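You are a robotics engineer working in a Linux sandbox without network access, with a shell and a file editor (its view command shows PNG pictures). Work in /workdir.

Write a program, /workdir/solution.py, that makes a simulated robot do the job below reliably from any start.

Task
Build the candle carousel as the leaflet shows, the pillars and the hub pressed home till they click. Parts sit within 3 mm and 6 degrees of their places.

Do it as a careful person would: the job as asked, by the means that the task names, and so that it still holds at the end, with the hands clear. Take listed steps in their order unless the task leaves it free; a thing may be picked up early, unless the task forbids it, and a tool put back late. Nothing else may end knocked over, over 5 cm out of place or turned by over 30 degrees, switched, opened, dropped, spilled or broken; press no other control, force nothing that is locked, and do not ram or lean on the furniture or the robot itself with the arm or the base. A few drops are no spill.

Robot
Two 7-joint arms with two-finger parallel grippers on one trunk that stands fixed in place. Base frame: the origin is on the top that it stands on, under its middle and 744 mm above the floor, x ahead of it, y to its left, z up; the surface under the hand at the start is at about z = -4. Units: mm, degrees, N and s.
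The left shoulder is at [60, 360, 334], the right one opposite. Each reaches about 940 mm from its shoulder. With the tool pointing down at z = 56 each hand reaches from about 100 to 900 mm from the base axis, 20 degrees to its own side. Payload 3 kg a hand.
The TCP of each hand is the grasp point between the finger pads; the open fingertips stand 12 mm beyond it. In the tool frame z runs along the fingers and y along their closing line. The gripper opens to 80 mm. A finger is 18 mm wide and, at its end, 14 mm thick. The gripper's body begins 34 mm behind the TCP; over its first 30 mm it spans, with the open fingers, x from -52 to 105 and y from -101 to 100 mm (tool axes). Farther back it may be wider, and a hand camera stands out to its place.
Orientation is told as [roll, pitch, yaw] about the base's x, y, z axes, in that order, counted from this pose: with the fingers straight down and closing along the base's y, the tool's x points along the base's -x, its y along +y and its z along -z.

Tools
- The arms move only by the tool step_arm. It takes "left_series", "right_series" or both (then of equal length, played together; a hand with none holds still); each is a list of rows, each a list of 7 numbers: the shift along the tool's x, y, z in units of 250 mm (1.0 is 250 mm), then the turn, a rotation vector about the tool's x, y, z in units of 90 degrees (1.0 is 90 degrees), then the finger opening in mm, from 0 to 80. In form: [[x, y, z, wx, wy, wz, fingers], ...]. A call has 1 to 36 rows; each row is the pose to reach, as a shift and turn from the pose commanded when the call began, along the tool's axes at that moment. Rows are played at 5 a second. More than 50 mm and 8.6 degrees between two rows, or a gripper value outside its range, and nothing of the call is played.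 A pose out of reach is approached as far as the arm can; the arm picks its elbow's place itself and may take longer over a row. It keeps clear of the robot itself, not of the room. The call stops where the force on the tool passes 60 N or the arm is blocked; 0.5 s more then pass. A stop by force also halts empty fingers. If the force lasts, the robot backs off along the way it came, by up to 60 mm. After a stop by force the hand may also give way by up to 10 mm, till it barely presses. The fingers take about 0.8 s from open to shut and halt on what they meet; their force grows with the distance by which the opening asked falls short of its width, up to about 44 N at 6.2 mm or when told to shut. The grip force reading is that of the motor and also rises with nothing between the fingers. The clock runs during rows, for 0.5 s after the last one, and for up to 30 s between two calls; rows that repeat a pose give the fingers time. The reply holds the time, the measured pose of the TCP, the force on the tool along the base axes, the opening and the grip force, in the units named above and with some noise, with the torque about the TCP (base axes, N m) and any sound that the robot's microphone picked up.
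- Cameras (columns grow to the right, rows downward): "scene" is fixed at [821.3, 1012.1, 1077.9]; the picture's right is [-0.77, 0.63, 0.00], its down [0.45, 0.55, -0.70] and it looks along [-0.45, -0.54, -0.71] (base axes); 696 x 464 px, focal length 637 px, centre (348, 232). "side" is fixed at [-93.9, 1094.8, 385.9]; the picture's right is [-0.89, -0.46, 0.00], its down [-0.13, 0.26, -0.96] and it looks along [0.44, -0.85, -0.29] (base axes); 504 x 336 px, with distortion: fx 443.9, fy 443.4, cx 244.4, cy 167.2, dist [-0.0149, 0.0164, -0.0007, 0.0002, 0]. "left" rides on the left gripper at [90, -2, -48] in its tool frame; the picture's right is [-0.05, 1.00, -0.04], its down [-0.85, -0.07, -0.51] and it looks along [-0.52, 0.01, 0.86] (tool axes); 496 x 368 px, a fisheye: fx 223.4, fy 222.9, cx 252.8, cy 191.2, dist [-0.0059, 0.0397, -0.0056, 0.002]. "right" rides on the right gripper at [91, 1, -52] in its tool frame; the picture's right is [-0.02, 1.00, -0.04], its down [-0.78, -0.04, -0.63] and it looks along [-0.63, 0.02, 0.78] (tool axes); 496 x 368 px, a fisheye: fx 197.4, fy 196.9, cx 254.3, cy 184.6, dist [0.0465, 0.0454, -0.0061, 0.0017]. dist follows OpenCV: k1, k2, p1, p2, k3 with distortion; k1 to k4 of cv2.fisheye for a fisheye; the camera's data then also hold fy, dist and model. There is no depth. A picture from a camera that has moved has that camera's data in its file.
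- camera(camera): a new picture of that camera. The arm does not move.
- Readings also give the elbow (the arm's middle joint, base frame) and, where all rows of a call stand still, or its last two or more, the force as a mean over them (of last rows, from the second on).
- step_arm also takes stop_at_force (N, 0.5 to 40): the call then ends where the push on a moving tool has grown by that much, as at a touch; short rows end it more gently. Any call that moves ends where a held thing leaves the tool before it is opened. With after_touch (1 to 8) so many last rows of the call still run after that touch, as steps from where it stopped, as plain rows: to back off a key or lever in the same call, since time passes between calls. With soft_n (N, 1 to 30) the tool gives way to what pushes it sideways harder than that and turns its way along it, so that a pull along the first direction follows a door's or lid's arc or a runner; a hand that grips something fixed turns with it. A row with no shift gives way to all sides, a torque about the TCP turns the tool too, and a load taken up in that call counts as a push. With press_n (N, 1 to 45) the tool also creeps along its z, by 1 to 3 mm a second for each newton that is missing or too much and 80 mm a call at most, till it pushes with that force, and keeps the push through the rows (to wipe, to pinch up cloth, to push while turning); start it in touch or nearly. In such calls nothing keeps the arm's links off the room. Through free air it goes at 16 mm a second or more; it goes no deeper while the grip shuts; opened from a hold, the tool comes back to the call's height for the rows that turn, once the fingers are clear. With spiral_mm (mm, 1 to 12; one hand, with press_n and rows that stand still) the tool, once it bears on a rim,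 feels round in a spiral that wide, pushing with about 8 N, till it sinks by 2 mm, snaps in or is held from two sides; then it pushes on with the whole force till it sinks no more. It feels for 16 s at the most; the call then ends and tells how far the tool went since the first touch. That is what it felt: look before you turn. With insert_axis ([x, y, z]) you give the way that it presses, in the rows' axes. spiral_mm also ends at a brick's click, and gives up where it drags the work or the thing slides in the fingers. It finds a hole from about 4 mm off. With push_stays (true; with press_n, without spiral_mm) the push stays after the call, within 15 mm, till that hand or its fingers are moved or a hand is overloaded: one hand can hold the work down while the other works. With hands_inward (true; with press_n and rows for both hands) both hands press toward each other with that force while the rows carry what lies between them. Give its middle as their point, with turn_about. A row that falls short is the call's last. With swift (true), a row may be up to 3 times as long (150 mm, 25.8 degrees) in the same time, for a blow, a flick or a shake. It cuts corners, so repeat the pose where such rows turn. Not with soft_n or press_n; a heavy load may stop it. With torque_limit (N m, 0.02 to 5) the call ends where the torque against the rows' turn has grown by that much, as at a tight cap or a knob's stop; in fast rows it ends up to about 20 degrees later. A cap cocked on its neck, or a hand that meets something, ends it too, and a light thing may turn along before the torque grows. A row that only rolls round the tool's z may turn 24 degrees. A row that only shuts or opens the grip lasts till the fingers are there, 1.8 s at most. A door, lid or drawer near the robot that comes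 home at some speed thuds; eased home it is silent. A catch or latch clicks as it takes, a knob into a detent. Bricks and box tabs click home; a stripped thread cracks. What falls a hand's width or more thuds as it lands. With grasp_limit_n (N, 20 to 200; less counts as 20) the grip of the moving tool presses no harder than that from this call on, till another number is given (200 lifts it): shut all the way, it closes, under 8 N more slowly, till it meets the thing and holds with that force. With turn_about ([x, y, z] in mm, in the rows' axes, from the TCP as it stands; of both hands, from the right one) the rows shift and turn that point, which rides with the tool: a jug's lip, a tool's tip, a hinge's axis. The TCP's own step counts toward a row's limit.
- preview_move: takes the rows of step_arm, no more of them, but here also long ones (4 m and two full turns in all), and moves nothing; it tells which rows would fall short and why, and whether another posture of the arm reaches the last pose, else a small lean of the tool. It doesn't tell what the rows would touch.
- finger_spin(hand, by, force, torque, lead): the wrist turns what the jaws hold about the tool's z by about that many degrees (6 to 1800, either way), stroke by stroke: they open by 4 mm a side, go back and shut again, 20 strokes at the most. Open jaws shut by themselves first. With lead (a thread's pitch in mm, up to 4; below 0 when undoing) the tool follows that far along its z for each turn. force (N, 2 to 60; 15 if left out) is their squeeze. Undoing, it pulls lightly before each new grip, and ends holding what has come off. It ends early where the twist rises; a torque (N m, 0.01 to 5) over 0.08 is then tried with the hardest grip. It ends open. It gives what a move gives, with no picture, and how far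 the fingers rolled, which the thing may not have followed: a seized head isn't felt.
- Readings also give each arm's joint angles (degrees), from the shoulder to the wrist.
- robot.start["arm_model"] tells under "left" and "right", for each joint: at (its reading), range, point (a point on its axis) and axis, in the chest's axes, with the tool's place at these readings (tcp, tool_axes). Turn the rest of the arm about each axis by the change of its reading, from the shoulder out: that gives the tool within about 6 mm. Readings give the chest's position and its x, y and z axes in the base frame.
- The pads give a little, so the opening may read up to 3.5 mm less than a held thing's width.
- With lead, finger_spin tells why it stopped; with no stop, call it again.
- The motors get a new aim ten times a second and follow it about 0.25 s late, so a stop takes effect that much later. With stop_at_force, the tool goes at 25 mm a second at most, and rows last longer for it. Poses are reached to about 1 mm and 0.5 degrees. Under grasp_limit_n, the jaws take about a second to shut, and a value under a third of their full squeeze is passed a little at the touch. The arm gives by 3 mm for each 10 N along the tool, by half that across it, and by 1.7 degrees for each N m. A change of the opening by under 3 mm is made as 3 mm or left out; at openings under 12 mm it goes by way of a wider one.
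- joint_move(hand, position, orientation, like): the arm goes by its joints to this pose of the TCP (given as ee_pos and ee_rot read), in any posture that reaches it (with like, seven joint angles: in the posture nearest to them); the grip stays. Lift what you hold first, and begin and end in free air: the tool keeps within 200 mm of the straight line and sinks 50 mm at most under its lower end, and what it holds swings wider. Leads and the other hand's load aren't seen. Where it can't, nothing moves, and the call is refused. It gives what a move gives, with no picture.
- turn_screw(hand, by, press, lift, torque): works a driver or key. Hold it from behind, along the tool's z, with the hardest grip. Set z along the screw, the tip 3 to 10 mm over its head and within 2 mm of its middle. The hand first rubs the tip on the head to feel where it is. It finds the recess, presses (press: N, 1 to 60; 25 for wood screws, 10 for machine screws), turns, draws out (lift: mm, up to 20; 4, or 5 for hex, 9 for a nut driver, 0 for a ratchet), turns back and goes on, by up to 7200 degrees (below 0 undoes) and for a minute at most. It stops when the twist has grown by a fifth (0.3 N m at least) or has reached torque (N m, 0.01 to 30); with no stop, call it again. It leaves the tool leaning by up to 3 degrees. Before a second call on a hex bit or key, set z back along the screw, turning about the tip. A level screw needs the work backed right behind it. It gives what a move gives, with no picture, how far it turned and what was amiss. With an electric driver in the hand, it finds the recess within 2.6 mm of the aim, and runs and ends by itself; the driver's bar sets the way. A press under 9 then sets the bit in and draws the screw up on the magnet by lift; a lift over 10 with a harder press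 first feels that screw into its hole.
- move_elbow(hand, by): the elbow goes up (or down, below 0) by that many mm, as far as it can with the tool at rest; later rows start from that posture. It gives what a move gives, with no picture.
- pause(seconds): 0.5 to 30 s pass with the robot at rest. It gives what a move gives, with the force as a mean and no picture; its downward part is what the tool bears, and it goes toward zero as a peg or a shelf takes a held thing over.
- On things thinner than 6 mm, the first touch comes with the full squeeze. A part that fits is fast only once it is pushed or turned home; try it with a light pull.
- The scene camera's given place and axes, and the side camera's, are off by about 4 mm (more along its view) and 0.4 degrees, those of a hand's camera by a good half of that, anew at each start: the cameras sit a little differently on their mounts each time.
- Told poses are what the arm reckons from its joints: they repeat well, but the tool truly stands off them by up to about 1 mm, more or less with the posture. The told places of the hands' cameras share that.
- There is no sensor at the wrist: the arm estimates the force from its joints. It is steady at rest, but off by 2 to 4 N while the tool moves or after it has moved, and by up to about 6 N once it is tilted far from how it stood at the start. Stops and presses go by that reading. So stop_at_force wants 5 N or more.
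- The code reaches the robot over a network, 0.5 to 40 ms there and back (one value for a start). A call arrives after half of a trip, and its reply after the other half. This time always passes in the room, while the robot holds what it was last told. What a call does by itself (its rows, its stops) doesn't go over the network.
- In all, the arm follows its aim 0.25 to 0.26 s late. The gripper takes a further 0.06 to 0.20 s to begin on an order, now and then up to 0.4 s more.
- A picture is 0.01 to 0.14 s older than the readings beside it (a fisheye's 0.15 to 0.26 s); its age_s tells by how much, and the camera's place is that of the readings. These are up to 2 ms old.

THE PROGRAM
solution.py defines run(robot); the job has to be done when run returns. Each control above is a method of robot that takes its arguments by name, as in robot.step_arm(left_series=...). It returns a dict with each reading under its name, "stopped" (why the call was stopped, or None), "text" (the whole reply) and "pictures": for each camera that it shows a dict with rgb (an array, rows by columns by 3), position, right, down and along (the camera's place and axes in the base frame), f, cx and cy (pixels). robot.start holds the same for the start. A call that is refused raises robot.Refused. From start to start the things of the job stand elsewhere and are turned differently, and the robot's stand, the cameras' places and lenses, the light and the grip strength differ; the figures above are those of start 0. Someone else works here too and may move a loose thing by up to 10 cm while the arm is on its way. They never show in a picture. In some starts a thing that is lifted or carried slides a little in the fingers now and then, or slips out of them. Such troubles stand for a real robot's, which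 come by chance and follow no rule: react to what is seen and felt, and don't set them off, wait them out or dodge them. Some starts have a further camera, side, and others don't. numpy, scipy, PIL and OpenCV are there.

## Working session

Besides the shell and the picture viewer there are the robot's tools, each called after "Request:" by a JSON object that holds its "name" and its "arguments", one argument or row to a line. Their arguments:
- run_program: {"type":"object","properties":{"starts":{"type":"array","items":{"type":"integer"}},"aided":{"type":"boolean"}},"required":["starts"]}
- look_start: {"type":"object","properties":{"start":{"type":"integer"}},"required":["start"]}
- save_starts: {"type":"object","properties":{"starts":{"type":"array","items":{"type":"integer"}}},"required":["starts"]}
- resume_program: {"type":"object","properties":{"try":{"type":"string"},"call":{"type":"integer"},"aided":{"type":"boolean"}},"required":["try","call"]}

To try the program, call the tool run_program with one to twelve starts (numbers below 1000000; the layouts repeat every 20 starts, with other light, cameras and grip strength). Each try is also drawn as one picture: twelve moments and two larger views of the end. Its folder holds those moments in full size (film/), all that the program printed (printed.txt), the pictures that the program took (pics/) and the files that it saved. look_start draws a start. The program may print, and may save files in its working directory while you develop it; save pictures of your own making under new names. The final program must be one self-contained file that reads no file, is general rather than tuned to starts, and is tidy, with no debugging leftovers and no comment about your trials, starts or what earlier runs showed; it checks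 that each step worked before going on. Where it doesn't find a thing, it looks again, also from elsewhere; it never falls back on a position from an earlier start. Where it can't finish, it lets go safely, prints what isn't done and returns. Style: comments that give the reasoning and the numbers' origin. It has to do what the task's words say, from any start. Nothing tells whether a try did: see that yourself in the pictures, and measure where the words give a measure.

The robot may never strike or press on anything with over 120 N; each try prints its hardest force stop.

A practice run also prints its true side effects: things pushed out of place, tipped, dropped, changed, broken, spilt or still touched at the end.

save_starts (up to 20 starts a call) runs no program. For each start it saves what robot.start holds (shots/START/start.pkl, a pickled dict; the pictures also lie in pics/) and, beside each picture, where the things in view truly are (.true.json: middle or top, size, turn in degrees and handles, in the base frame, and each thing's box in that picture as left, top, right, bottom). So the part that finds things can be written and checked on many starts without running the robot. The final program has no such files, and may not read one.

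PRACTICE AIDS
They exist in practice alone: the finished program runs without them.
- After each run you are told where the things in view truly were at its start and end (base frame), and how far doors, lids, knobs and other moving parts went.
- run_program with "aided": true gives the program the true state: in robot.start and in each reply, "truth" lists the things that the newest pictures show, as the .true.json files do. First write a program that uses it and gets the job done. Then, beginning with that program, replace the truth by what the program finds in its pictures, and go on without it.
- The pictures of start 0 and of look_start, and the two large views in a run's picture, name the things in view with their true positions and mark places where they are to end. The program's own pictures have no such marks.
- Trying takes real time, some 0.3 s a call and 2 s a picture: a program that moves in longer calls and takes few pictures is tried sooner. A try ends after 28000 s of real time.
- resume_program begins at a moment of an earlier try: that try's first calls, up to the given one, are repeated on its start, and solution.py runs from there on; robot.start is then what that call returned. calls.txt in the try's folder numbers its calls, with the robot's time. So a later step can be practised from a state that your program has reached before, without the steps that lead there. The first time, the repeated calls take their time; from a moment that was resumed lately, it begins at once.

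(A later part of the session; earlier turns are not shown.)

```bash
cd /workdir && sed -n 1,330p src/k_build.py
```

```text
# ---------------------------------------------------------------------------
# Building
# ---------------------------------------------------------------------------
# The leaflet's steps, in its order. A place is (part, what it goes on, radius, angle, height, depth of the fit).
STEPS = [
    [("spindle", "base", 0, 0, 22, 24)],
    [("disc", "base", 0, 0, 51.3, 185.7)],
    [(kind, "disc", PEG_RING, angle, 6.3, 10.2) for kind, (_, angle) in SPOTS.items()],
    [("candle", "base", CANDLE_RING, angle, 22.8, 15.2) for angle in (30, 150, 270)],
    [("pillar", "base", PILLAR_RING, angle, 24, 16) for angle in (90, 210, 330)],
    [("crown", "base", 0, 0, 189.8, 46.6)],
    [("hub", "crown", 0, 0, 32.5, 14.5)],
    [("vane", "hub", VANE_RING, angle, 21, 18.2) for angle in range(0, 360, 60)],
]
CLICKING = ("pillar", "hub")
TIGHT = ("candle", *CLICKING)
HARDEST_PRESS = 50  # N; no fit needs more than 42, and the reading may be off by 6
CLICKS = {"click", "snap"}  # what the microphone may call it
ASIDE = {"disc": 110, "crown": 50, "hub": 50, "vane": 75}  # they hide their seats till they are moved this far
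# The fits have about 0.6 mm of play, and the pictures err most along the camera's view.
PROBES = [(0, 0), (1.3, 0), (-1.3, 0), (0, 1.3), (0, -1.3), (2.6, 0), (-2.6, 0)]
PATIENCE = 15  # setbacks with one part before the job is given up

Source = namedtuple("Source", "grip posture pose seat local")


class Builder:
    def __init__(self, robot):
        self.world = World()
        self.arms = left, right = [Arm(robot, name, self.world) for name in ("left", "right")]
        left.other, right.other = right, left
        self.lookout = Lookout(self.world, self.arms)
        self.seats, self.flaws = {}, []
        self.arm, self.source = left, None  # the arm at work, and where it took its part from
        self.tray_way_back = None

    def open_seats(self, step):
        """The seats of a step that are still empty."""
        scale = self.world.scale
        for kind, owner, radius, angle, height, depth in step:
            period = 120 if kind == "disc" else PERIODS.get(kind, 1)
            local = upright(polar(radius, angle, height) * scale, angle)
            self.seats.setdefault((kind, angle), Seat(kind, self.world.the(owner), local, depth * scale, period))
        seats = [self.seats[kind, angle] for kind, _, _, angle, _, _ in step]
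        return [seat for seat in seats if all(thing.seat is not seat for thing in self.world.things)]

    def build(self):
        setbacks = fumbles = 0  # since a seat was filled, and since a part was gripped
        while (seats := next(filter(None, map(self.open_seats, STEPS)), None)) or self.tray_way_back:
            try:
                if self.arm.has_slid:
                    self.sight_held(self.arm.look())
                self.lookout.find_lost(self.arm)
                if fumbles % 4 == 3:
                    self.put_back()
                    raise Changed("it was put down, as a fresh grip may do better")
                if not seats:
                    self.return_tray()
                elif not self.free_vanes(seats) and self.advance(seats) in seats:
                    setbacks = 0
            except Failed as failure:
                kinds = " or ".join(sorted({seat.kind for seat in seats})) or "tray"
                print(f"Setback with the {kinds}: {failure}")
                self.arm = self.arm.other if self.arm.other.held else self.arm
                setbacks, fumbles = setbacks + 1, fumbles + 1
                if setbacks > PATIENCE or isinstance(failure, Missing):
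                    raise
            fumbles *= bool(self.arm.held)

    def free_vanes(self, seats):
        """Slides the tray outward once all vanes left on it are too near the shoulder; tells whether it did."""
        arm, vanes = self.arms[1], [thing for thing in self.world.on_tray() if thing.kind == "vane"]
        if seats[0].kind != "vane" or self.arm.held or self.tray_way_back or not 0 < len(vanes) < COUNTS["vane"]:
            return False
        if max(norm((vane.pose[:3, 3] - arm.chain.shoulder)[:2]) for vane in vanes) > EASY_REACH:
            return False
        path = plan_tray_path(self.world, arm, vanes)
        if path:
            self.slide_tray(path, [path[0], self.world.the("tray").pose])
        return bool(path)

    def return_tray(self):
        self.slide_tray(self.tray_way_back, None)

    def slide_tray(self, path, way_back):
        """Drags the tray by its rack through these poses."""
        def level(T):
            return upright((*T[:2, 3], self.world.table), bearing(T[:3, 0]))

        def follow(T):
            for thing, place in places.items():
                thing.pose = level(T) @ place

        self.arm = arm = self.arms[1]
        tray = self.world.the("tray")
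        stand = plan_tray_grip(self.world, arm, path)
        arm.other.park()
        self.take_hold(stand, RACK_GRIP)
        grasp = inverse(level(tray.pose)) @ arm.pose
        places = {thing: inverse(level(tray.pose)) @ thing.pose for thing in [tray, *self.world.on_tray()]}
        try:
            # It weighs about 4 N, so a push of 15 N means that it has met something.
            if any(arm.feel(level(T) @ grasp, force=15) > 15 for T in path):
                way_back = way_back or path[-1:]
                raise Failed("the tray met something")
        finally:
            self.tray_way_back = way_back
            follow(arm.pose @ inverse(grasp))
            arm.grip(RACK_GRIP.opening)
            arm.move(shifted(arm.pose, 90 * UP))
        follow(self.sight(tray, [arm.look()]).pose)

    def plan(self, arms, things, seats):
        """The move that takes one of these like parts to a seat, or else to a socket to be gripped anew there."""
        world, part, kind = self.world, things[0], things[0].kind
        goals = [seat for seat in seats if seat.kind == kind]
        # The sockets are free till the pillars come.
        sockets = [pose(polar(PILLAR_RING, angle, 39.5) * world.scale) for angle in (90, 210, 330)]
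        stages = [Seat(kind, world.the("base"), socket, 0, 60) for socket in sockets
                  if not any(np.allclose(socket, stage.local) for stage in part.stages)]
        if kind != "disc":
            move = plan_move(world, arms, things, goals, GRIPS[kind])
            direct = kind not in SPOTS or part.stages or (move.place and move.place.cost < 20)
        elif part.seat or (part.parent and self.source.grip is SIDE_GRIP):
            if (move := plan_move(world, arms, things, goals, [SIDE_GRIP])).cost > 35:
                goals[0].period = 6  # it spins freely, so the turn that the leaflet shows is only the first choice
                move = plan_move(world, arms, things, goals, [SIDE_GRIP])
            direct = move.cost < DETOUR + 10 or not part.seat
        else:  # on the tray it lies too low for the side grip
            move, direct = NO_MOVE, False
        detour = NO_MOVE if direct else plan_move(world, arms, things, stages, GRIPS[kind])
        return detour if detour.place else move

    def next_pick(self, seats):
        moves = []
        for kind in sorted({seat.kind for seat in seats}):
            things = [thing for thing in self.world.all(kind) if thing.seat not in self.seats.values()]
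            fallen = [thing for thing in things if not thing.seat and self.world.is_fallen(kind, thing.pose)]
            if (move := self.plan(self.arms, things, seats)).pick:
                moves.append(move)
            elif fallen and (move := plan_rescue(self.world, self.arms, fallen[0])).pick:
                return move
        if not moves:
            thing = (fallen or things)[0]
            thing.lost = thing.parent is None  # it may lie otherwise than was seen
            raise Failed("no hand can take it")
        # Of the figures, the one with the least room goes first, while the disc is still bare.
        return max(moves, key=lambda move: move.place.cost + move.cost - 3 * move.pick.cost)

    def next_for_held(self, seats):
        """Where the held part goes: to its seat or, if it is held by its foot, into the other hand."""
        arm, thing, move = self.arm, self.arm.held, NO_MOVE
        arm.other.park()
        if not any(self.source.grip is grip for grip in FOOT_GRIPS[thing.kind]):
            move = self.plan([arm], [thing], seats)
        else:
            meetings = meeting_poses(arm)
            while not move.pick and (view := arm.look_from(meetings)):
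                self.sight_held(view)
                move = self.plan([arm.other], [thing], seats)
        if move is NO_MOVE:
            self.put_back()
            raise Changed("it was put down, as this grip leads nowhere")
        return move

    def advance(self, seats):
        """Takes up the next part, or puts the held one in its seat; returns that part or that seat."""
        move = self.next_for_held(seats) if self.arm.held else self.next_pick(seats)
        stand = move.pick or move.place
        self.arm = stand.arm
        try:
            if not self.arm.other.held:
                self.arm.other.park()
            if move.pick:
                self.pick(stand, move.grip)
            else:
                self.place(stand)
        except Failed as failure:
            if not isinstance(failure, (Changed, Slipped)):
                self.world.failures.append(stand.tool)
                if move.pick and stand.subject.parent is None:
                    stand.subject.lost = True
            raise
        return stand.subject

    def sight(self, thing, views):
        """Corrects the pose of a thing, after that of what it is mounted on."""
        if thing.seat:
            self.sight(thing.parent, views)
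        if thing.seat or thing.kind == "base":
            seen = self.world.sight_mounted(thing, views)
        else:
            seen = self.world.sight_loose(thing.kind, views, thing.pose, [thing])
        if seen.agreement > (0.4 if thing.kind == "spindle" else 0.5):
            thing.pose = seen.pose
        elif seen.count > 100 or not (thing.seat or thing.kind == "base"):  # a held part may hide all of it
            if thing.seat and not thing.seat.depth:
                thing.attach(None)
            thing.lost = thing.parent is None
            raise Failed(f"the {thing.kind} does not show where it should be")
        return seen

    def sight_held(self, view, doubted=False):
        """Corrects the part's pose in the fingers."""
        arm, thing, taken = self.arm, self.arm.held, view.tool @ self.source.local
        views, others = [view], [*self.world.solids(), (view.hand, view.tool)]
        # Its errors are told at the TCP, with y along the closing line and z along the part.
        about = view.tool @ pose(axes=turn((0, bearing(self.source.local[[2, 0], 2]), 0)))
        spin = {"disc": 8, "crown": 8, "hub": 8, "vane": 4}.get(thing.kind, 0)  # a round neck rolls as the pads shut

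        def fit(guess, doubt):
            return Sighting([(thing.shape, np.eye(4))], views, guess, doubt, others, about)

        def merit(rival):
            """The pictures and the opening must both agree, and a pose gains nothing by being half hidden."""
            x, y, z = apply(inverse(view.tool) @ rival.pose, thing.shape.skin).T
            pinched = y[(np.abs(x) < 10) & (z > -9) & (z < 13)]
            misfit = not len(pinched) or not -2 < np.ptp(pinched) - arm.width < 6
            return 0.4 + (rival.agreement - 0.4) * min(1, (rival.count + 1) / (seen.count + 1)) - 0.2 * misfit

        def as_taken():
            """One view tells little along its own line, and the part's height was well known when it was taken."""
            sags = (0, -3, 3, -6, 6) if thing.kind == "vane" else (0,)  # under the weight of its blade
            return likeliest(fit(nudged(taken, vec(0, 0, 0, 0, sag, rolled), about), (1, 0.7, 0.4, 0.7, 1.5, spin))
                             for sag in sags for rolled in ((0, -12, 12) if thing.kind in THREADED else (0,)))

        def as_slid():
            """It may have slid down or turned, but only between the flat pads."""
            down = view.tool[:3, :3] @ unit(-view.tool[2, :3] * (1, 0, 1))
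            hunted = (hunt(thing.shape, views, shifted(taken, down * slide), (2.5, 0, 3, 0, 5, spin), about, others)
                      for slide in range(0, 37, 6))
            return max((fit(T, (2, 0.7, 2, 0.7, 3, spin)) for T in (taken, *hunted)), key=merit)

        seen, doubted = as_taken(), doubted or arm.has_slid
        if not doubted and (merit(seen) < 0.85 or norm((seen.pose - taken)[:3, 3]) > 2):
            doubted = merit(seen) < 0.6 or merit(as_slid()) > merit(seen) + 0.06
        if doubted:
            views += arm.other.look_across(thing.middle)
            seen = as_taken()
            if merit(slid := as_slid()) > merit(seen) + 0.08 / len(views) * (not arm.has_slid):
                seen, taken = slid, slid.pose
        arm.known_width = arm.width
        if seen.agreement < (0.4 if thing.kind == "spindle" else 0.5):
            raise Failed(f"the {thing.kind} does not show in the fingers as it was taken")
        self.source = self.source._replace(local=inverse(view.tool) @ taken)
        thing.local, view.load[0] = inverse(view.tool) @ seen.pose, (thing.shape, seen.pose)
        return seen

    def take_hold(self, stand, grip):
        """Comes down on a thing, with a look from above, and shuts the fingers on it; returns the last view."""
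        arm, thing = stand.arm, stand.subject
        arm.grip(grip.opening)
        arm.travel(stand.posture)
        views = [self.lookout.watch(arm)] + ([arm.other.look()] if arm.other.held else [])
        self.sight(thing, views)
        goal, above = stand.corrected(), arm.pose
        arm.move(shifted(goal, 0.7 * (above - stand.tool)[:3, 3]))
        try:
            free, lying = arm.force, lean_of(thing.pose) > 45
            short, push = arm.feel(goal), (arm.force - free)[2]
            if short > (max(stand.depth - 3, 5) if lying else 2):  # from a tray's rim the tips may still reach it
                raise Failed("the fingers touched something on their way down")
            if grounded := lying and (short > 1.2 or push > 4):  # they would drag the tray as they shut
                arm.move(shifted(arm.pose, UP * (1.5 + 0.3 * max(push, 0))))
            views.append(arm.look())
            self.sight(thing, views)
            goal = stand.corrected()
            if lying:
                goal[2, 3] = max(goal[2, 3], arm.pose[2, 3] - (not grounded))
            arm.settle(goal)
            arm.grip(0, grasp_limit_n=20 if thing.kind in SPOTS else 200)  # a hard grip squeezes a taper out
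            # Under the full squeeze the pads give by up to 3.5 mm.
            if not -5 < arm.width - grip.width * self.world.scale < 2 or arm.width < 2:
                raise Failed(f"the fingers shut to {arm.width:.1f} mm")
        except Failed:
            arm.grip(grip.opening)
            arm.move(above)
            raise
        return views[-1]

    def pick(self, stand, grip):
        arm, giver, thing = stand.arm, stand.arm.other, stand.subject
        before = self.take_hold(stand, grip)
        self.source = Source(grip, stand.posture, thing.pose, thing.seat, inverse(arm.pose) @ thing.pose)
        handed, way_out = giver.held, thing.pose[:3, 2] if lean_of(thing.pose) < 7 else UP
        thing.attach(arm)
        arm.known_width = arm.width
        if handed:
            self.source = self.source._replace(posture=None, pose=pose(thing.pose[:3, 3]))
            giver.grip(giver.width + 10)
            giver.move(giver.pose @ pose((0, 0, -HAND_GAP)), 80)
        elif thing.kind in RACKED:
            arm.move(shifted(arm.pose, way_out * 30), 25)
            if way_out is not UP and self.world.rack_has_risen(thing, self.source.pose, before, arm.look()):
                self.put_back()
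                raise Failed("it jammed in its hole")
        else:
            arm.move(shifted(arm.pose, way_out * 8), 50)

    def put_back(self):
        """Sets the held part down: where it stood or, if it had fallen, where there is more room."""
        arm, thing, source = self.arm, self.arm.held, self.source
        fallen = not source.seat and self.world.is_fallen(thing.kind, source.pose)
        rest = fallen and plan_rest(self.world, arm, source.pose).place
        if not rest and source.posture is None:
            raise Failed("there is no room to put it down")
        arm.other.park()
        if rest or norm((thing.pose - source.pose)[:2, 3]) > 10:
            arm.travel((rest or source).posture)
        above = arm.pose
        if thing.kind in RACKED and not fallen:
            self.enter(arm, shifted(source.pose, UP * 27), shifted(source.pose, -UP))
        else:
            goal = rest.tool if rest else source.pose @ inverse(thing.local)
            arm.settle(shifted(goal, 12 * UP))
            arm.feel(shifted(goal, -2 * UP), 15)
        thing.attach(source.seat and source.seat.owner, source.seat)
        if not fallen:
            thing.pose = source.pose
        arm.grip(arm.width + 16)
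        arm.move(above)
        thing.lost = fallen  # it may roll

    @staticmethod
    def enter(arm, outside, inside):
        """Lowers the held part from one pose toward another; where it meets a rim, it tries a little aside."""
        thing = arm.held
        for ahead, aside in PROBES:
```

```bash
cd /workdir && sed -n 331,510p src/k_build.py; cat dev/t113.py
```

```text
            probe = turn(UP * (bearing(arm.pose[:3, 1]) - 90)) @ (ahead, aside, 0)
            arm.settle(shifted(outside, probe), thing.local)
            arm.feel(shifted(inside, probe) @ inverse(thing.local), 12)
            if (outside - thing.pose)[2, 3] > min(7, (outside - inside)[2, 3] - 4):
                return
        arm.move(shifted(arm.pose, 15 * UP), 50)
        raise Failed("it found no way in")

    def place(self, stand):
        arm, seat, thing = stand.arm, stand.subject, stand.arm.held
        spun = stand.grasp @ thing.local  # the part's turn in its seat
        threaded = thing.kind in THREADED and seat.depth > 0
        spindle = self.world.the("spindle")

        def over(height, share=0):
            """The part's pose over its seat; by share it follows the lean of the spindle's tip."""
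            tip = apply(spindle.pose, UP * spindle.shape.skin[:, 2].max())
            return shifted(seat.pose @ pose(UP * height) @ spun, share * (tip - seat.pose[:3, 3]) * (1, 1, 0))

        try:
            arm.travel(stand.posture)
            views = [self.lookout.watch(arm)]
            self.sight_held(views[0])
            if thing.kind in ("disc", "hub"):  # they spin freely, so the hand keeps its turn however they have rolled
                spun = upright((0, 0, 0), bearing((stand.grasp @ thing.local)[:3, 0]))
            if thing.kind in ASIDE and seat.depth:
                views += arm.look_past(ASIDE[thing.kind])
            self.sight(seat.owner, views)
            if threaded:
                self.sight(spindle, views)
            stand.confirm(over(0) @ inverse(thing.local))
            arm.settle(over(seat.depth + 8, threaded), thing.local)
            views.append(arm.look())
            self.sight_held(views[-1])
            if not threaded:
                self.sight(seat.owner, views)
            self.insert(seat, over, threaded)
        except Slipped as failure:
            if norm((thing.pose - seat.pose)[:2, 3]) > 10:
                raise
            print(f"Setback: {failure}")  # from so near it may well have dropped into its seat
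        unpressed, thing.lost = thing.lost and thing.kind in TIGHT, False
        thing.stages = [] if seat.depth else [*thing.stages, seat]
        thing.attach(seat.owner, seat)
        thing.pose = over(0) @ pose(axes=turn((0, 2 * (thing.kind == "vane"), 0)))  # a vane droops in its hole
        arm.grip(arm.width + (9 if thing.kind in ("vane", *SPOTS) else 16))
        for goal in [shifted(arm.pose, shift) for shift in stand.retreat]:
            arm.move(goal)
        views = [arm.look()]
        self.check(thing, views, unpressed)
        if thing.kind in ("spindle", "disc", *SPOTS) and seat.depth:  # its lean follows the load
            self.sight(spindle, views)

    def insert(self, seat, over, threaded):
        """Takes the held part from just over its seat all the way in, or back up."""
        arm, thing = self.arm, self.arm.held
        above, arm.heard = arm.pose, set()
        if threaded and thing.kind != "hub":
            self.enter(arm, over(seat.depth + 2.5, 1), over(seat.depth - 22, 1))
            # Once the tip is through, the part stands the spindle upright.
            for height, speed in ((seat.depth - 24, 12), (15, 25)):
                if arm.feel(over(height) @ inverse(thing.local), speed) > 3:
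                    arm.move(above, 50)
                    raise Failed("it caught on the spindle")
            self.enter(arm, over(14), over(-1.5))
        else:
            self.enter(arm, over(seat.depth + 2.5, threaded), over(-1.5))
        if seat.height_of(thing) < seat.depth - 3 and (thing.kind in TIGHT or seat.height_of(thing) > 1.5):
            self.press(arm, seat)
        if arm.heard & CLICKS or thing.kind == "spindle":  # once in its bearing, that sinks by its own weight
            return
        if seat.height_of(thing) > 2.5:  # it is wedged, or it is home and has slid in the fingers
            self.sight_held(arm.look(), doubted=True)
            self.rock(seat, over)
        if (short := seat.height_of(thing)) > 2.5:
            arm.move(above, 50)
            raise Failed(f"it stopped {short:.1f} mm above its place")
        if thing.kind in CLICKING and not arm.heard & CLICKS:
            self.flaws.append(f"a {thing.kind} was pressed with {HARDEST_PRESS} N, but no click was heard")

    def rock(self, seat, over):
        """Leans a wedged part to each side in turn and pushes on; pulled out, it would lift what it sticks in."""
        arm, thing = self.arm, self.arm.held
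        for lean in [(0, 0)] if thing.kind in TIGHT else [(0, 0), (0, 2.5), (0, -2.5), (2, 0), (-2, 0), (0, 0)]:
            height = seat.height_of(thing)
            if not 2 < height < min(seat.depth - 3, 20) or arm.heard & CLICKS:
                return
            leaning = over(height + 1) @ pose(axes=turn((*lean, 0))) @ inverse(thing.local)
            arm.line(leaning, 12)
            arm.feel(shifted(leaning, -UP * (height + 2.5)), 12)
            if thing.kind in TIGHT or seat.height_of(thing) > 1.5:
                self.press(arm, seat)

    def sits_right(self, thing, views, least):
        """Whether the views show a mounted part within the task's 3 mm and 6 degrees, and that sighting."""
        self.sight(thing.parent, views)
        seen = self.world.sight_mounted(thing, views)
        off = inverse(thing.seat.pose) @ seen.pose
        return seen.agreement > least and norm(off[:3, 3]) < 3 and lean_of(off) < 6, seen

    def check(self, thing, views, unpressed):
        """A part that isn't fast in its seat, not even as seen from other sides, is to be taken up again."""
        right, seen = self.sits_right(thing, views, 0.65)
        if not right:
            right, seen = self.sits_right(thing, views + self.arm.look_around(thing.middle, 170), 0.45)
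        shows = seen.agreement > 0.45
        if not unpressed and (right or (shows and not thing.seat.depth)):
            return
        if not unpressed and (thing.kind in CLICKING or (shows and thing.kind in THREADED)):
            self.flaws.append(f"a {thing.kind} does not show right in its place")  # pulling at it would lift the rest
        elif shows:
            owner = thing.seat.owner
            thing.pose, thing.seat = seen.pose, Seat(thing.kind, owner, inverse(owner.pose) @ seen.pose, 0, 360)
            raise Failed("it does not sit right")
        else:
            thing.attach(None)
            thing.lost = True
            raise Failed("it has not stayed in its place")

    def press(self, arm, seat):
        """Presses the held part home. The arm gives way, so that a step of 3 mm adds only some 7 N."""
        thing, start, rest, aim = arm.held, arm.pose, arm.force, arm.pose
        most = HARDEST_PRESS if thing.kind in TIGHT else 14
        for _ in range(16):
            # Each step also undoes the arm's giving way sideways, which would tilt the part.
            before, goal = arm.pose, pose((*start[:2, 3], arm.pose[2, 3] - 3), start[:3, :3])
            if arm.heard & CLICKS:
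                break
            if arm.line(goal)["stopped"]:
                return  # the robot has backed off by itself
            aim, force = aim @ inverse(before) @ goal, norm(arm.force - rest)
            # On its floor it stops the hand, or from some 20 N on it slides in the fingers.
            on_its_floor = seat.height_of(thing) < (0.7 if force > 16 and (before - arm.pose)[2, 3] < 0.4 else -3)
            if force > most or (on_its_floor and thing.kind not in CLICKING):
                break
        arm.line(arm.pose @ inverse(aim) @ arm.pose)  # the aim comes back to where the tool is

    def let_go(self):
        """Opens the hand only once its part bears on something: its old place, or else whatever is below."""
        try:
            self.put_back()
        except Failed:
            if self.arm.held:
                drop = self.arm.held.skin[:, 2].min() - self.world.table
                self.arm.feel(shifted(self.arm.pose, -UP * drop))
                self.arm.held.attach(None)
                self.arm.grip(self.arm.width + 16)

    def park(self):
        self.arm.park()
        self.arm.other.park()

    def finish(self):
        """Leaves the hands empty and clear, and tells what isn't done."""
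        for step, due in ((self.let_go, self.arm.held), (self.return_tray, self.tray_way_back), (self.park, True)):
            try:
                if due:
                    step()
            except Failed as failure:
                self.flaws.append(str(failure))
        done = [key for key, seat in self.seats.items() if any(thing.seat is seat for thing in self.world.things)]
        left = [kind for step in STEPS for kind, _, _, angle, _, _ in step if (kind, angle) not in done]
        if any(hub.seat and lean_of(hub.pose) > 3.5 for hub in self.world.all("hub")):  # the crown holds it to 1 degree
            self.flaws.append("the spindle leans, as if it had left its bearing")
        if left:
            self.flaws.append("not mounted: " + ", ".join(left))
        print("Not done: " + "; ".join(self.flaws) if self.flaws else "The carousel is built.")


def run(robot):
    builder = Builder(robot)
    try:
        builder.lookout.survey()
        builder.build()
    except Exception as failure:  # whatever went wrong, the hands are to let go and leave
        builder.flaws.append(str(failure) if isinstance(failure, Failed) else repr(failure))
    builder.finish()
import sys,pickle,time; sys.path.insert(0,'dev')
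from snapl import load
G,b=load('063_start164102',261); globals().update({k:v for k,v in G.items() if k not in('print','__name__')})
w=b.world; th=w.the('tree')
seats=next(filter(None,map(b.open_seats,STEPS))); m=b.plan(b.arms,[th],seats); arm=m.pick.arm
print(m.cost,m.pick.cost,m.pick.strain,m.place.cost,m.place.strain)
T=th.pose; arm.pose=m.pick.tool; arm.joints=arm.chain.solve(arm.pose,m.pick.posture); arm.width=24; th.attach(arm)
oc=G['cheapest']
def ch(moves,best):
    print(len(moves),sum(m.place.cost<np.inf for m in moves),sum(m.pick.cost<np.inf for m in moves),sum(m.cost<np.inf for m in moves))
    return oc(moves,best)
G['cheapest']=ch
r=plan_rest(w,arm,T); print(r.cost,r.place and r.place.tool)
```

```bash
cd /workdir && cat >> dev/t113.py <<'E'
rng=np.random.default_rng(0)
for k in range(6):
    T2=T@pose(axes=turn(rng.normal(size=3)*0.1)); g=GRIPS['tree'][0]; gg=ground_grasps(g,w.scale,T2)
    print(min(gg,key=lambda k:(T2@gg[k])[2,2]), plan_rest(w,arm,T2).cost)
E
python3 dev/build.py out=/tmp/x.py >/dev/null; cat dev/snapl.py; cat dev/build.py
```

```text
"load(run,n): the Builder of a snapshot, with the current src"
import subprocess,pickle,io,zlib,os
def load(run,n):
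    p=f'/tmp/sl_{os.getpid()}.py'; subprocess.run(['python3','/workdir/dev/build.py','out='+p],capture_output=True)
    G={'__name__':'sol'}; exec(compile(open(p).read(),p,'exec'),G)
    class R: n=0; clock=0; truth=None
    G['REC']=R()
    b=G['Un'](io.BytesIO(zlib.decompress(pickle.load(open(f'/workdir/runs/{run}/snaps.pkl','rb'))[n]))).load()
    G['upgrade'](b)
    return G,b
"build.py [final] [stop=kind] [resume=run:call]"
import sys,glob,pickle,base64
o=dict(a.split('=') if '=' in a else (a,1) for a in sys.argv[1:])
src='\n\n\n'.join(open(f).read().strip('\n') for f in sorted(glob.glob('/workdir/src/*.py')))+'\n'
if 'final' not in o:
    R=None
    if 'resume' in o:
        r,n=o['resume'].split(':'); R=(int(n),base64.b64encode(pickle.load(open(f'/workdir/runs/{r}/snaps.pkl','rb'))[int(n)]).decode())
    src+=open('/workdir/dev/hooks.py').read()+f"STOP_AT={o.get('stop')!r}\nRESUME={R!r}\n"
    if 'extra' in o: src+=open(o['extra']).read()
compile(src,'s','exec'); open(o.get('out','/workdir/solution.py'),'w').write(src); print(len(src.split('\n')),'lines')
```

```bash
cd /workdir && python3 dev/t113.py; grep -n "def is_fallen" -A12 src/g_world.py; sed -n 1,16p src/g_world.py
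```

```text
33.32438477087126 12.356323958847362 5.0130664512018335 15.954994360822061 0.0
660 161 160 98
4.765814728664655 [[ -0.86   0.1   -0.5  219.99]
 [  0.09   0.99   0.05 -90.01]
 [  0.5   -0.    -0.87  22.12]
 [  0.     0.     0.     1.  ]]
660 161 0 0
(120, -30) inf
660 161 0 0
(138, -30) inf
660 160 161 106
(150, 30) 4.594022451968248
660 160 160 97
(294, 30) 4.765730977084134
660 159 0 0
(102, -30) inf
660 160 0 0
(120, -30) inf
166:    def is_fallen(self, kind, T):
167-        return kind not in FLAT and (lean_of(T) > 7 or abs(T[2, 3] - self.stances(kind)[0][2, 3]) > 7)
168-
169-    def sight_loose(self, kind, views, guess, without=(), reach=5.0):
170-        shape = self.shapes[kind]
171-        middle = apply(guess, shape.middle)
172-        views = nearest(views, middle, 6 if kind == "leaflet" else 3) or views[-2:]
173-        lean, guesses = 3 if kind in ("spindle", "vane") else 0.5, [guess]
174-        doubt, others = (6, 6, 2, lean, lean, 10 * (kind in PERIODS)), self.solids(without)
175-        if kind == "crown" or self.is_fallen(kind, guess):  # the crown often lies askew on its rests
176-            doubt, reach = (6, 6, 6, 9, 9, doubt[5]), 1.6 * reach
177-            if kind in ("pillar", "candle") and lean_of(guess) > 45 and middle[2] < self.table + 80:
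178-                guesses.append(guess @ pose(2 * shape.middle, turn((180, 0, 0))))  # it looks much alike end for end


# ---------------------------------------------------------------------------
# What is known of the table: every thing's pose, found in pictures
# ---------------------------------------------------------------------------
TRAY_FLOOR = 4.8  # above the table
RIM_TOP, RACK_TOP = 16.0, 27.0  # trays and racks aren't sought; only the fingers go lower than these
RACKED = ("spindle", "candle", "pillar", "vane")  # they stand in the holes of racks
THREADED = ("disc", "crown", "hub")  # they go over the spindle
RACK = Shape(rod("brown", 12, 0, RACK_TOP))  # what hides their feet
CLUTTER_SPAN = 150  # a tilted gripper's body reaches about this far from the part that it takes
TALLEST = 240.0  # the spindle in its bearing; the leaflet is higher only far back
# How many there are of each. They are sought in this order: the bold ones explain their colours first.
COUNTS = {"base": 1, "leaflet": 1, "disc": 1, "crown": 1, "hub": 1, "vane": 6, "pillar": 3, "tree": 1, "candle": 3,
          "toadstool": 1, "bell": 1, "spindle": 1, "tray": 1}
FLAT = ("base", "leaflet", "tray")  # they stand on the table itself and are never lifted
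```

```bash
cd /workdir && python3 - <<'E'
import sys; sys.path.insert(0,'dev')
from ed import *
sub('i_','(30, 36, 42, -30, 50)','(30, 36, 42, 50)')
sub('g_',"# trays and racks aren't sought; only the fingers go lower than these","# of the trays and their racks; near them only the fingers go lower")
E
python3 dev/t113.py | tail -4; python3 dev/build.py resume=063_start164102:261 extra=dev/x_tree3.py
```

```text
660 159 164 99
(282, 30) 4.853322465350249
660 160 161 97
(300, 30) 4.722816033704322
2670 lines
```

Request:
{"name": "resume_program", "arguments": {
  "try": "063_start164102",
  "call": 261,
  "aided": true
}}

```text
start 164102: the program ran to its end; ended at 1054 s after 506 calls; force stops 0; side effects: the hand isn't clear of cc fir; picture: runs/067_start164102/film.png
truly, at the start (base frame, mm): carousel base middle [368.0, 30.0, 20.0], turned -81.0 degrees; spindle middle [478.0, 236.0, 106.0], turned -87.0 degrees; carousel disc middle [292.0, 244.0, 19.0], turned -8.0 degrees; fir tree middle [250.0, 397.0, 33.0], turned -27.0 degrees; toadstool middle [241.0, 318.0, 26.0], turned 119.0 degrees; wooden bell middle [299.0, 367.0, 27.0], turned 170.0 degrees; three-armed crown middle [471.0, -229.0, 25.0], turned -90.0 degrees; vane middle [290.0, -355.0, 27.0], turned -90.0 degrees; vane middle [338.0, -354.0, 27.0], turned -90.0 degrees; vane middle [386.0, -354.0, 27.0], turned -90.0 degrees; vane middle [433.0, -354.0, 27.0], turned -90.0 degrees; vane middle [481.0, -354.0, 27.0], turned -90.0 degrees; vane middle [529.0, -353.0, 27.0], turned -90.0 degrees; small red candle middle [383.0, 371.0, 38.0], turned -171.0 degrees; small red candle middle [361.0, 337.0, 38.0], turned 164.0 degrees; small red candle middle [388.0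, 280.0, 38.0], turned 102.0 degrees
truly, at the end (base frame, mm): carousel base middle [368.0, 30.0, 20.0], turned -81.0 degrees; spindle middle [367.0, 29.0, 122.0], turned -120.0 degrees; carousel disc middle [368.0, 29.0, 64.0], turned 150.0 degrees; fir tree middle [219.0, -89.0, 28.0], turned -52.0 degrees; toadstool middle [241.0, 318.0, 26.0], turned 119.0 degrees; wooden bell middle [298.0, 367.0, 27.0], turned 170.0 degrees; three-armed crown middle [471.0, -229.0, 25.0], turned -90.0 degrees; vane middle [290.0, -355.0, 27.0], turned -90.0 degrees; vane middle [338.0, -354.0, 27.0], turned -90.0 degrees; vane middle [386.0, -354.0, 27.0], turned -90.0 degrees; vane middle [433.0, -354.0, 27.0], turned -90.0 degrees; vane middle [481.0, -354.0, 27.0], turned -90.0 degrees; vane middle [529.0, -353.0, 27.0], turned -90.0 degrees; small red candle middle [383.0, 371.0, 38.0], turned -171.0 degrees; small red candle middle [361.0, 337.0, 38.0], turned 164.0 degrees; small red candle middle [388.0, 280.0, 38.0], turned 102.0 degrees
```

```bash
cd /workdir && grep -a '!!' runs/067_start164102/printed.txt | cut -c1-200 | sed 's/^\[[^]]*\] //' | sort -s -k2,2n
```

```text
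!! grip (0, 0, 24)
!! home [220.  -90.   -0.8] lean 0.0 yaw 0.0 24.201813493650093 {'name': 'fir tree', 'centre': [220.0, -90.0, 28.0], 'size': [26.0, 26.0, 59.0], 'yaw': -56.0, 'tilt': 0, 'foot_top_z': [-2.0
!! 24 30 [ 0.   0.4 -0.7] [23.8, -0.3, 23.8] 
!! 24 30 [ 0.5  0.  -0.3] [23.8, -2.4, 23.8] 
!! 24 42 [ 1.7 -0.9 -0.3] [23.8, 0.1, 23.8] 
!! 24 36 [ 0.1  0.8 -0.9] [23.8, 0.0, 23.8] 
!! 24 30 [-0.6  0.3 -1.7] [23.8, -0.5, 23.8] 
!! 24 30 [ 0.3 -0.5 -1.1] [23.8, 0.1, 23.8] 
!! 24 42 [ 0.9  0.9 -0.1] [23.8, 0.2, 23.8] 
!! 24 36 [-0.1 -0.5 -2.1] [24.0, 0.2, 24.0] 
!! 24 30 [ 1.1 -1.  -2.1] [23.8, 0.0, 23.8] 
!! 24 30 [-0.6 -0.4 -0.7] [23.8, 2.5, 23.8] 
!! 24 42 [ 1.3  0.2 -1.1] [24.0, 0.1, 24.0] 
!! 24 36 [1.3 1.1 0.5] [23.8, 0.0, 23.8] 
!! 31 30 [-1.2  0.7  0.4] [22.1, -0.1, 22.1] 
!! 31 25 [-0.7  0.2  0.4] [22.1, 0.1, 22.1] 
!! 31 20 [ 0.7 -0.3  0.6] [21.6, 0.1, 21.6] 
!! 31 36 [0.7 0.2 0.8] [22.1, -0.1, 22.1] 
!! 31 30 [-1.4 -0.1  0. ] [22.3, -1.7, 22.3] 
!! 31 25 [-0.2  0.7  0.7] [21.8, 0.2, 21.8] 
!! 31 20 [-0.4  0.7 -1.1] [22.3, 0.7, 22.3] 
!! 31 36 [ 1.6 -0.7 -0.4] [22.6, 0.1, 22.6] 
!! 31 30 [-0.3  1.9 -0.9] [22.6, 0.6, 22.6] 
!! 31 25 [-0.1 -0.4 -0.4] [22.3, 0.2, 22.3] 
!! 31 20 [ 0.2 -0.7  1. ] [21.8, -0.9, 20.6] SLID
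!! 31 36 [-0.2  0.2  0. ] [22.3, 0.1, 22.3] 
!! 33.5 30 [-0.9 -0.3 -0.4] [21.6, -0.1, 21.6] 
!! 33.5 25 [-0.7  0.2  0.2] [21.1, -0.5, 21.1] 
!! 33.5 20 [-0.6 -0.9  0.1] [21.1, 1.0, 21.1] 
!! 33.5 36 [-0.4 -0.8  0.2] [21.4, 0.1, 21.4] 
!! 33.5 30 [-0.8  1.   0.5] [21.1, 0.2, 21.1] 
!! 33.5 25 [-0.1  0.6  0.3] [21.1, 0.1, 21.1] 
!! 33.5 20 [0.2 0.2 0.6] [20.9, 0.2, 20.9] 
!! 33.5 36 [ 0.6 -1.2  0.7] [21.1, -1.1, 21.1] 
!! 33.5 30 [-0.9 -0.4  0. ] [21.6, 0.1, 21.6] 
!! 33.5 25 [-0.1  0.7 -1.5] [21.1, 3.6, 19.2] SLID
!! 33.5 20 [-0.5  0.4  0. ] [21.1, 0.0, 21.1] 
!! 33.5 36 [-0.7  0.5  1. ] [21.1, -1.2, 21.1] 
!! 46 30 [ 0.1  0.9 -0.3] [17.0, -0.5, 17.0] 
!! 46 25 [-0.2  0.7  1.2] [16.3, 0.1, 16.3] 
!! 46 20 [-1.1 -1.2 -0.2] [16.8, 0.1, 16.8] 
!! 46 36 [-1.7  0.9  0.1] [17.0, 0.0, 17.0] 
!! 46 30 [-0.1  0.6 -0.7] [17.3, 0.0, 17.3] 
!! 46 25 [-0. -2. -0.] [17.3, 1.0, 17.3] 
!! 46 20 [-0.3  0.2 -1. ] [17.0, -0.3, 17.0] 
!! 46 36 [-0.2 -0.4  0.8] [16.8, -0.1, 16.8] 
!! 46 30 [-1.4 -0.2 -0.7] [17.3, 0.7, 17.3] 
!! 46 25 [ 0.9 -0.8 -0.5] [16.8, -0.1, 16.8] 
!! 46 20 [-0.6  0.4 -0.8] [17.0, 0.1, 17.0] 
!! 46 36 [ 0.2 -0.5 -0.2] [17.0, -0.9, 17.0] 
!! 49 30 [-0.2 -0.4  0.4] [15.6, 1.3, 15.6] 
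!! 49 25 [-1.9 -1.7 -0.4] [15.8, 0.9, 15.8] 
!! 49 20 [ 0.4 -0.8 -0.4] [15.8, -0.4, 15.8] 
!! 49 36 [ 0.2 -1.5  0.9] [15.8, -0.6, 15.8] 
!! 49 30 [ 0.9  1.2 -0.7] [15.6, -0.8, 13.0] SLID
!! 49 25 [ 0.7  0.9 -1.2] [16.1, -0.5, 16.1] 
!! 49 20 [-0.3 -0.7  0.1] [15.6, 0.7, 15.6] 
!! 49 36 [ 0.   0.2 -0.6] [16.1, 0.0, 16.1] 
!! 49 30 [-0.7  0.1  1.3] [15.6, 0.1, 15.6] 
!! 49 25 [ 0.6 -0.3  0. ] [15.8, 0.3, 13.2] SLID
!! 49 20 [-1.   0.7 -1.2] [15.6, 2.2, 15.6] 
!! 49 36 [-1.1 -0.1 -1.2] [16.3, 0.4, 16.3] 
```

```bash
cd /workdir && python3 - <<'E'
import sys; sys.path.insert(0,'dev')
from ed import *
sub('i_','Grip((0, 0, 49), 15.8, 30, LEANING)','Grip((0, 0, 48), 17.3, 32, LEANING)')
E
awk 'length>120{print FILENAME": "FNR}' src/*.py; (python3 dev/kinsim.py 0 10 fig > /tmp/k1.txt 2>&1 & python3 dev/kinsim.py 10 20 fig > /tmp/k2.txt 2>&1; wait); cut -c1-220 /tmp/k1.txt /tmp/k2.txt | tail -40; python3 dev/build.py
```

```text
9 FAILED 65s 17 ['Setback with the bell or toadstool: DROP bell [206. 313.   7.] z [-0.8  0.5 -0.2]', 'Setback with the bell: no hand can take it'] (16, 'place tree')
ok 9
('bell', 3.5) 2 [14.5 19.7 21. ]
('bell', 39.0) 13 [0.  3.4 7. ]
('place bell', 0) 10 [ 8.5 11.1 12. ]
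('place toadstool', 0) 11 [ 6. 14. 15.]
('place tree', 0) 10 [ 9.  16.1 17. ]
('toadstool', 41.0) 11 [0. 4. 5.]
('tree', 24.0) 7 [3.  5.2 7. ]
('tree', 3.5) 7 [ 0. 14. 23.]
('tree', 31.0) 7 [1.  3.4 4. ]
('tree', 48.0) 3 [3.  4.6 5. ]
('tree', None) 4 [13.  18.2 20. ]
ok 10
('bell', 3.5) 3 [4.  5.6 6. ]
('bell', 39.0) 13 [ 0.   1.8 19. ]
('bell', 44.0) 1 [13. 13. 13.]
('place bell', 0) 11 [ 9. 13. 13.]
('place toadstool', 0) 10 [ 8.  11.2 13. ]
('place tree', 0) 10 [13.  15.3 18. ]
('toadstool', 3.5) 3 [13.  19.4 21. ]
('toadstool', 41.0) 12 [0. 2. 4.]
('tree', 24.0) 6 [ 4. 11. 18.]
('tree', 3.5) 5 [ 1.  7. 11.]
('tree', 31.0) 5 [3.  4.2 5. ]
('tree', 48.0) 4 [0.5 1.7 2. ]
('tree', None) 4 [11.5 21.8 26. ]
2648 lines
```

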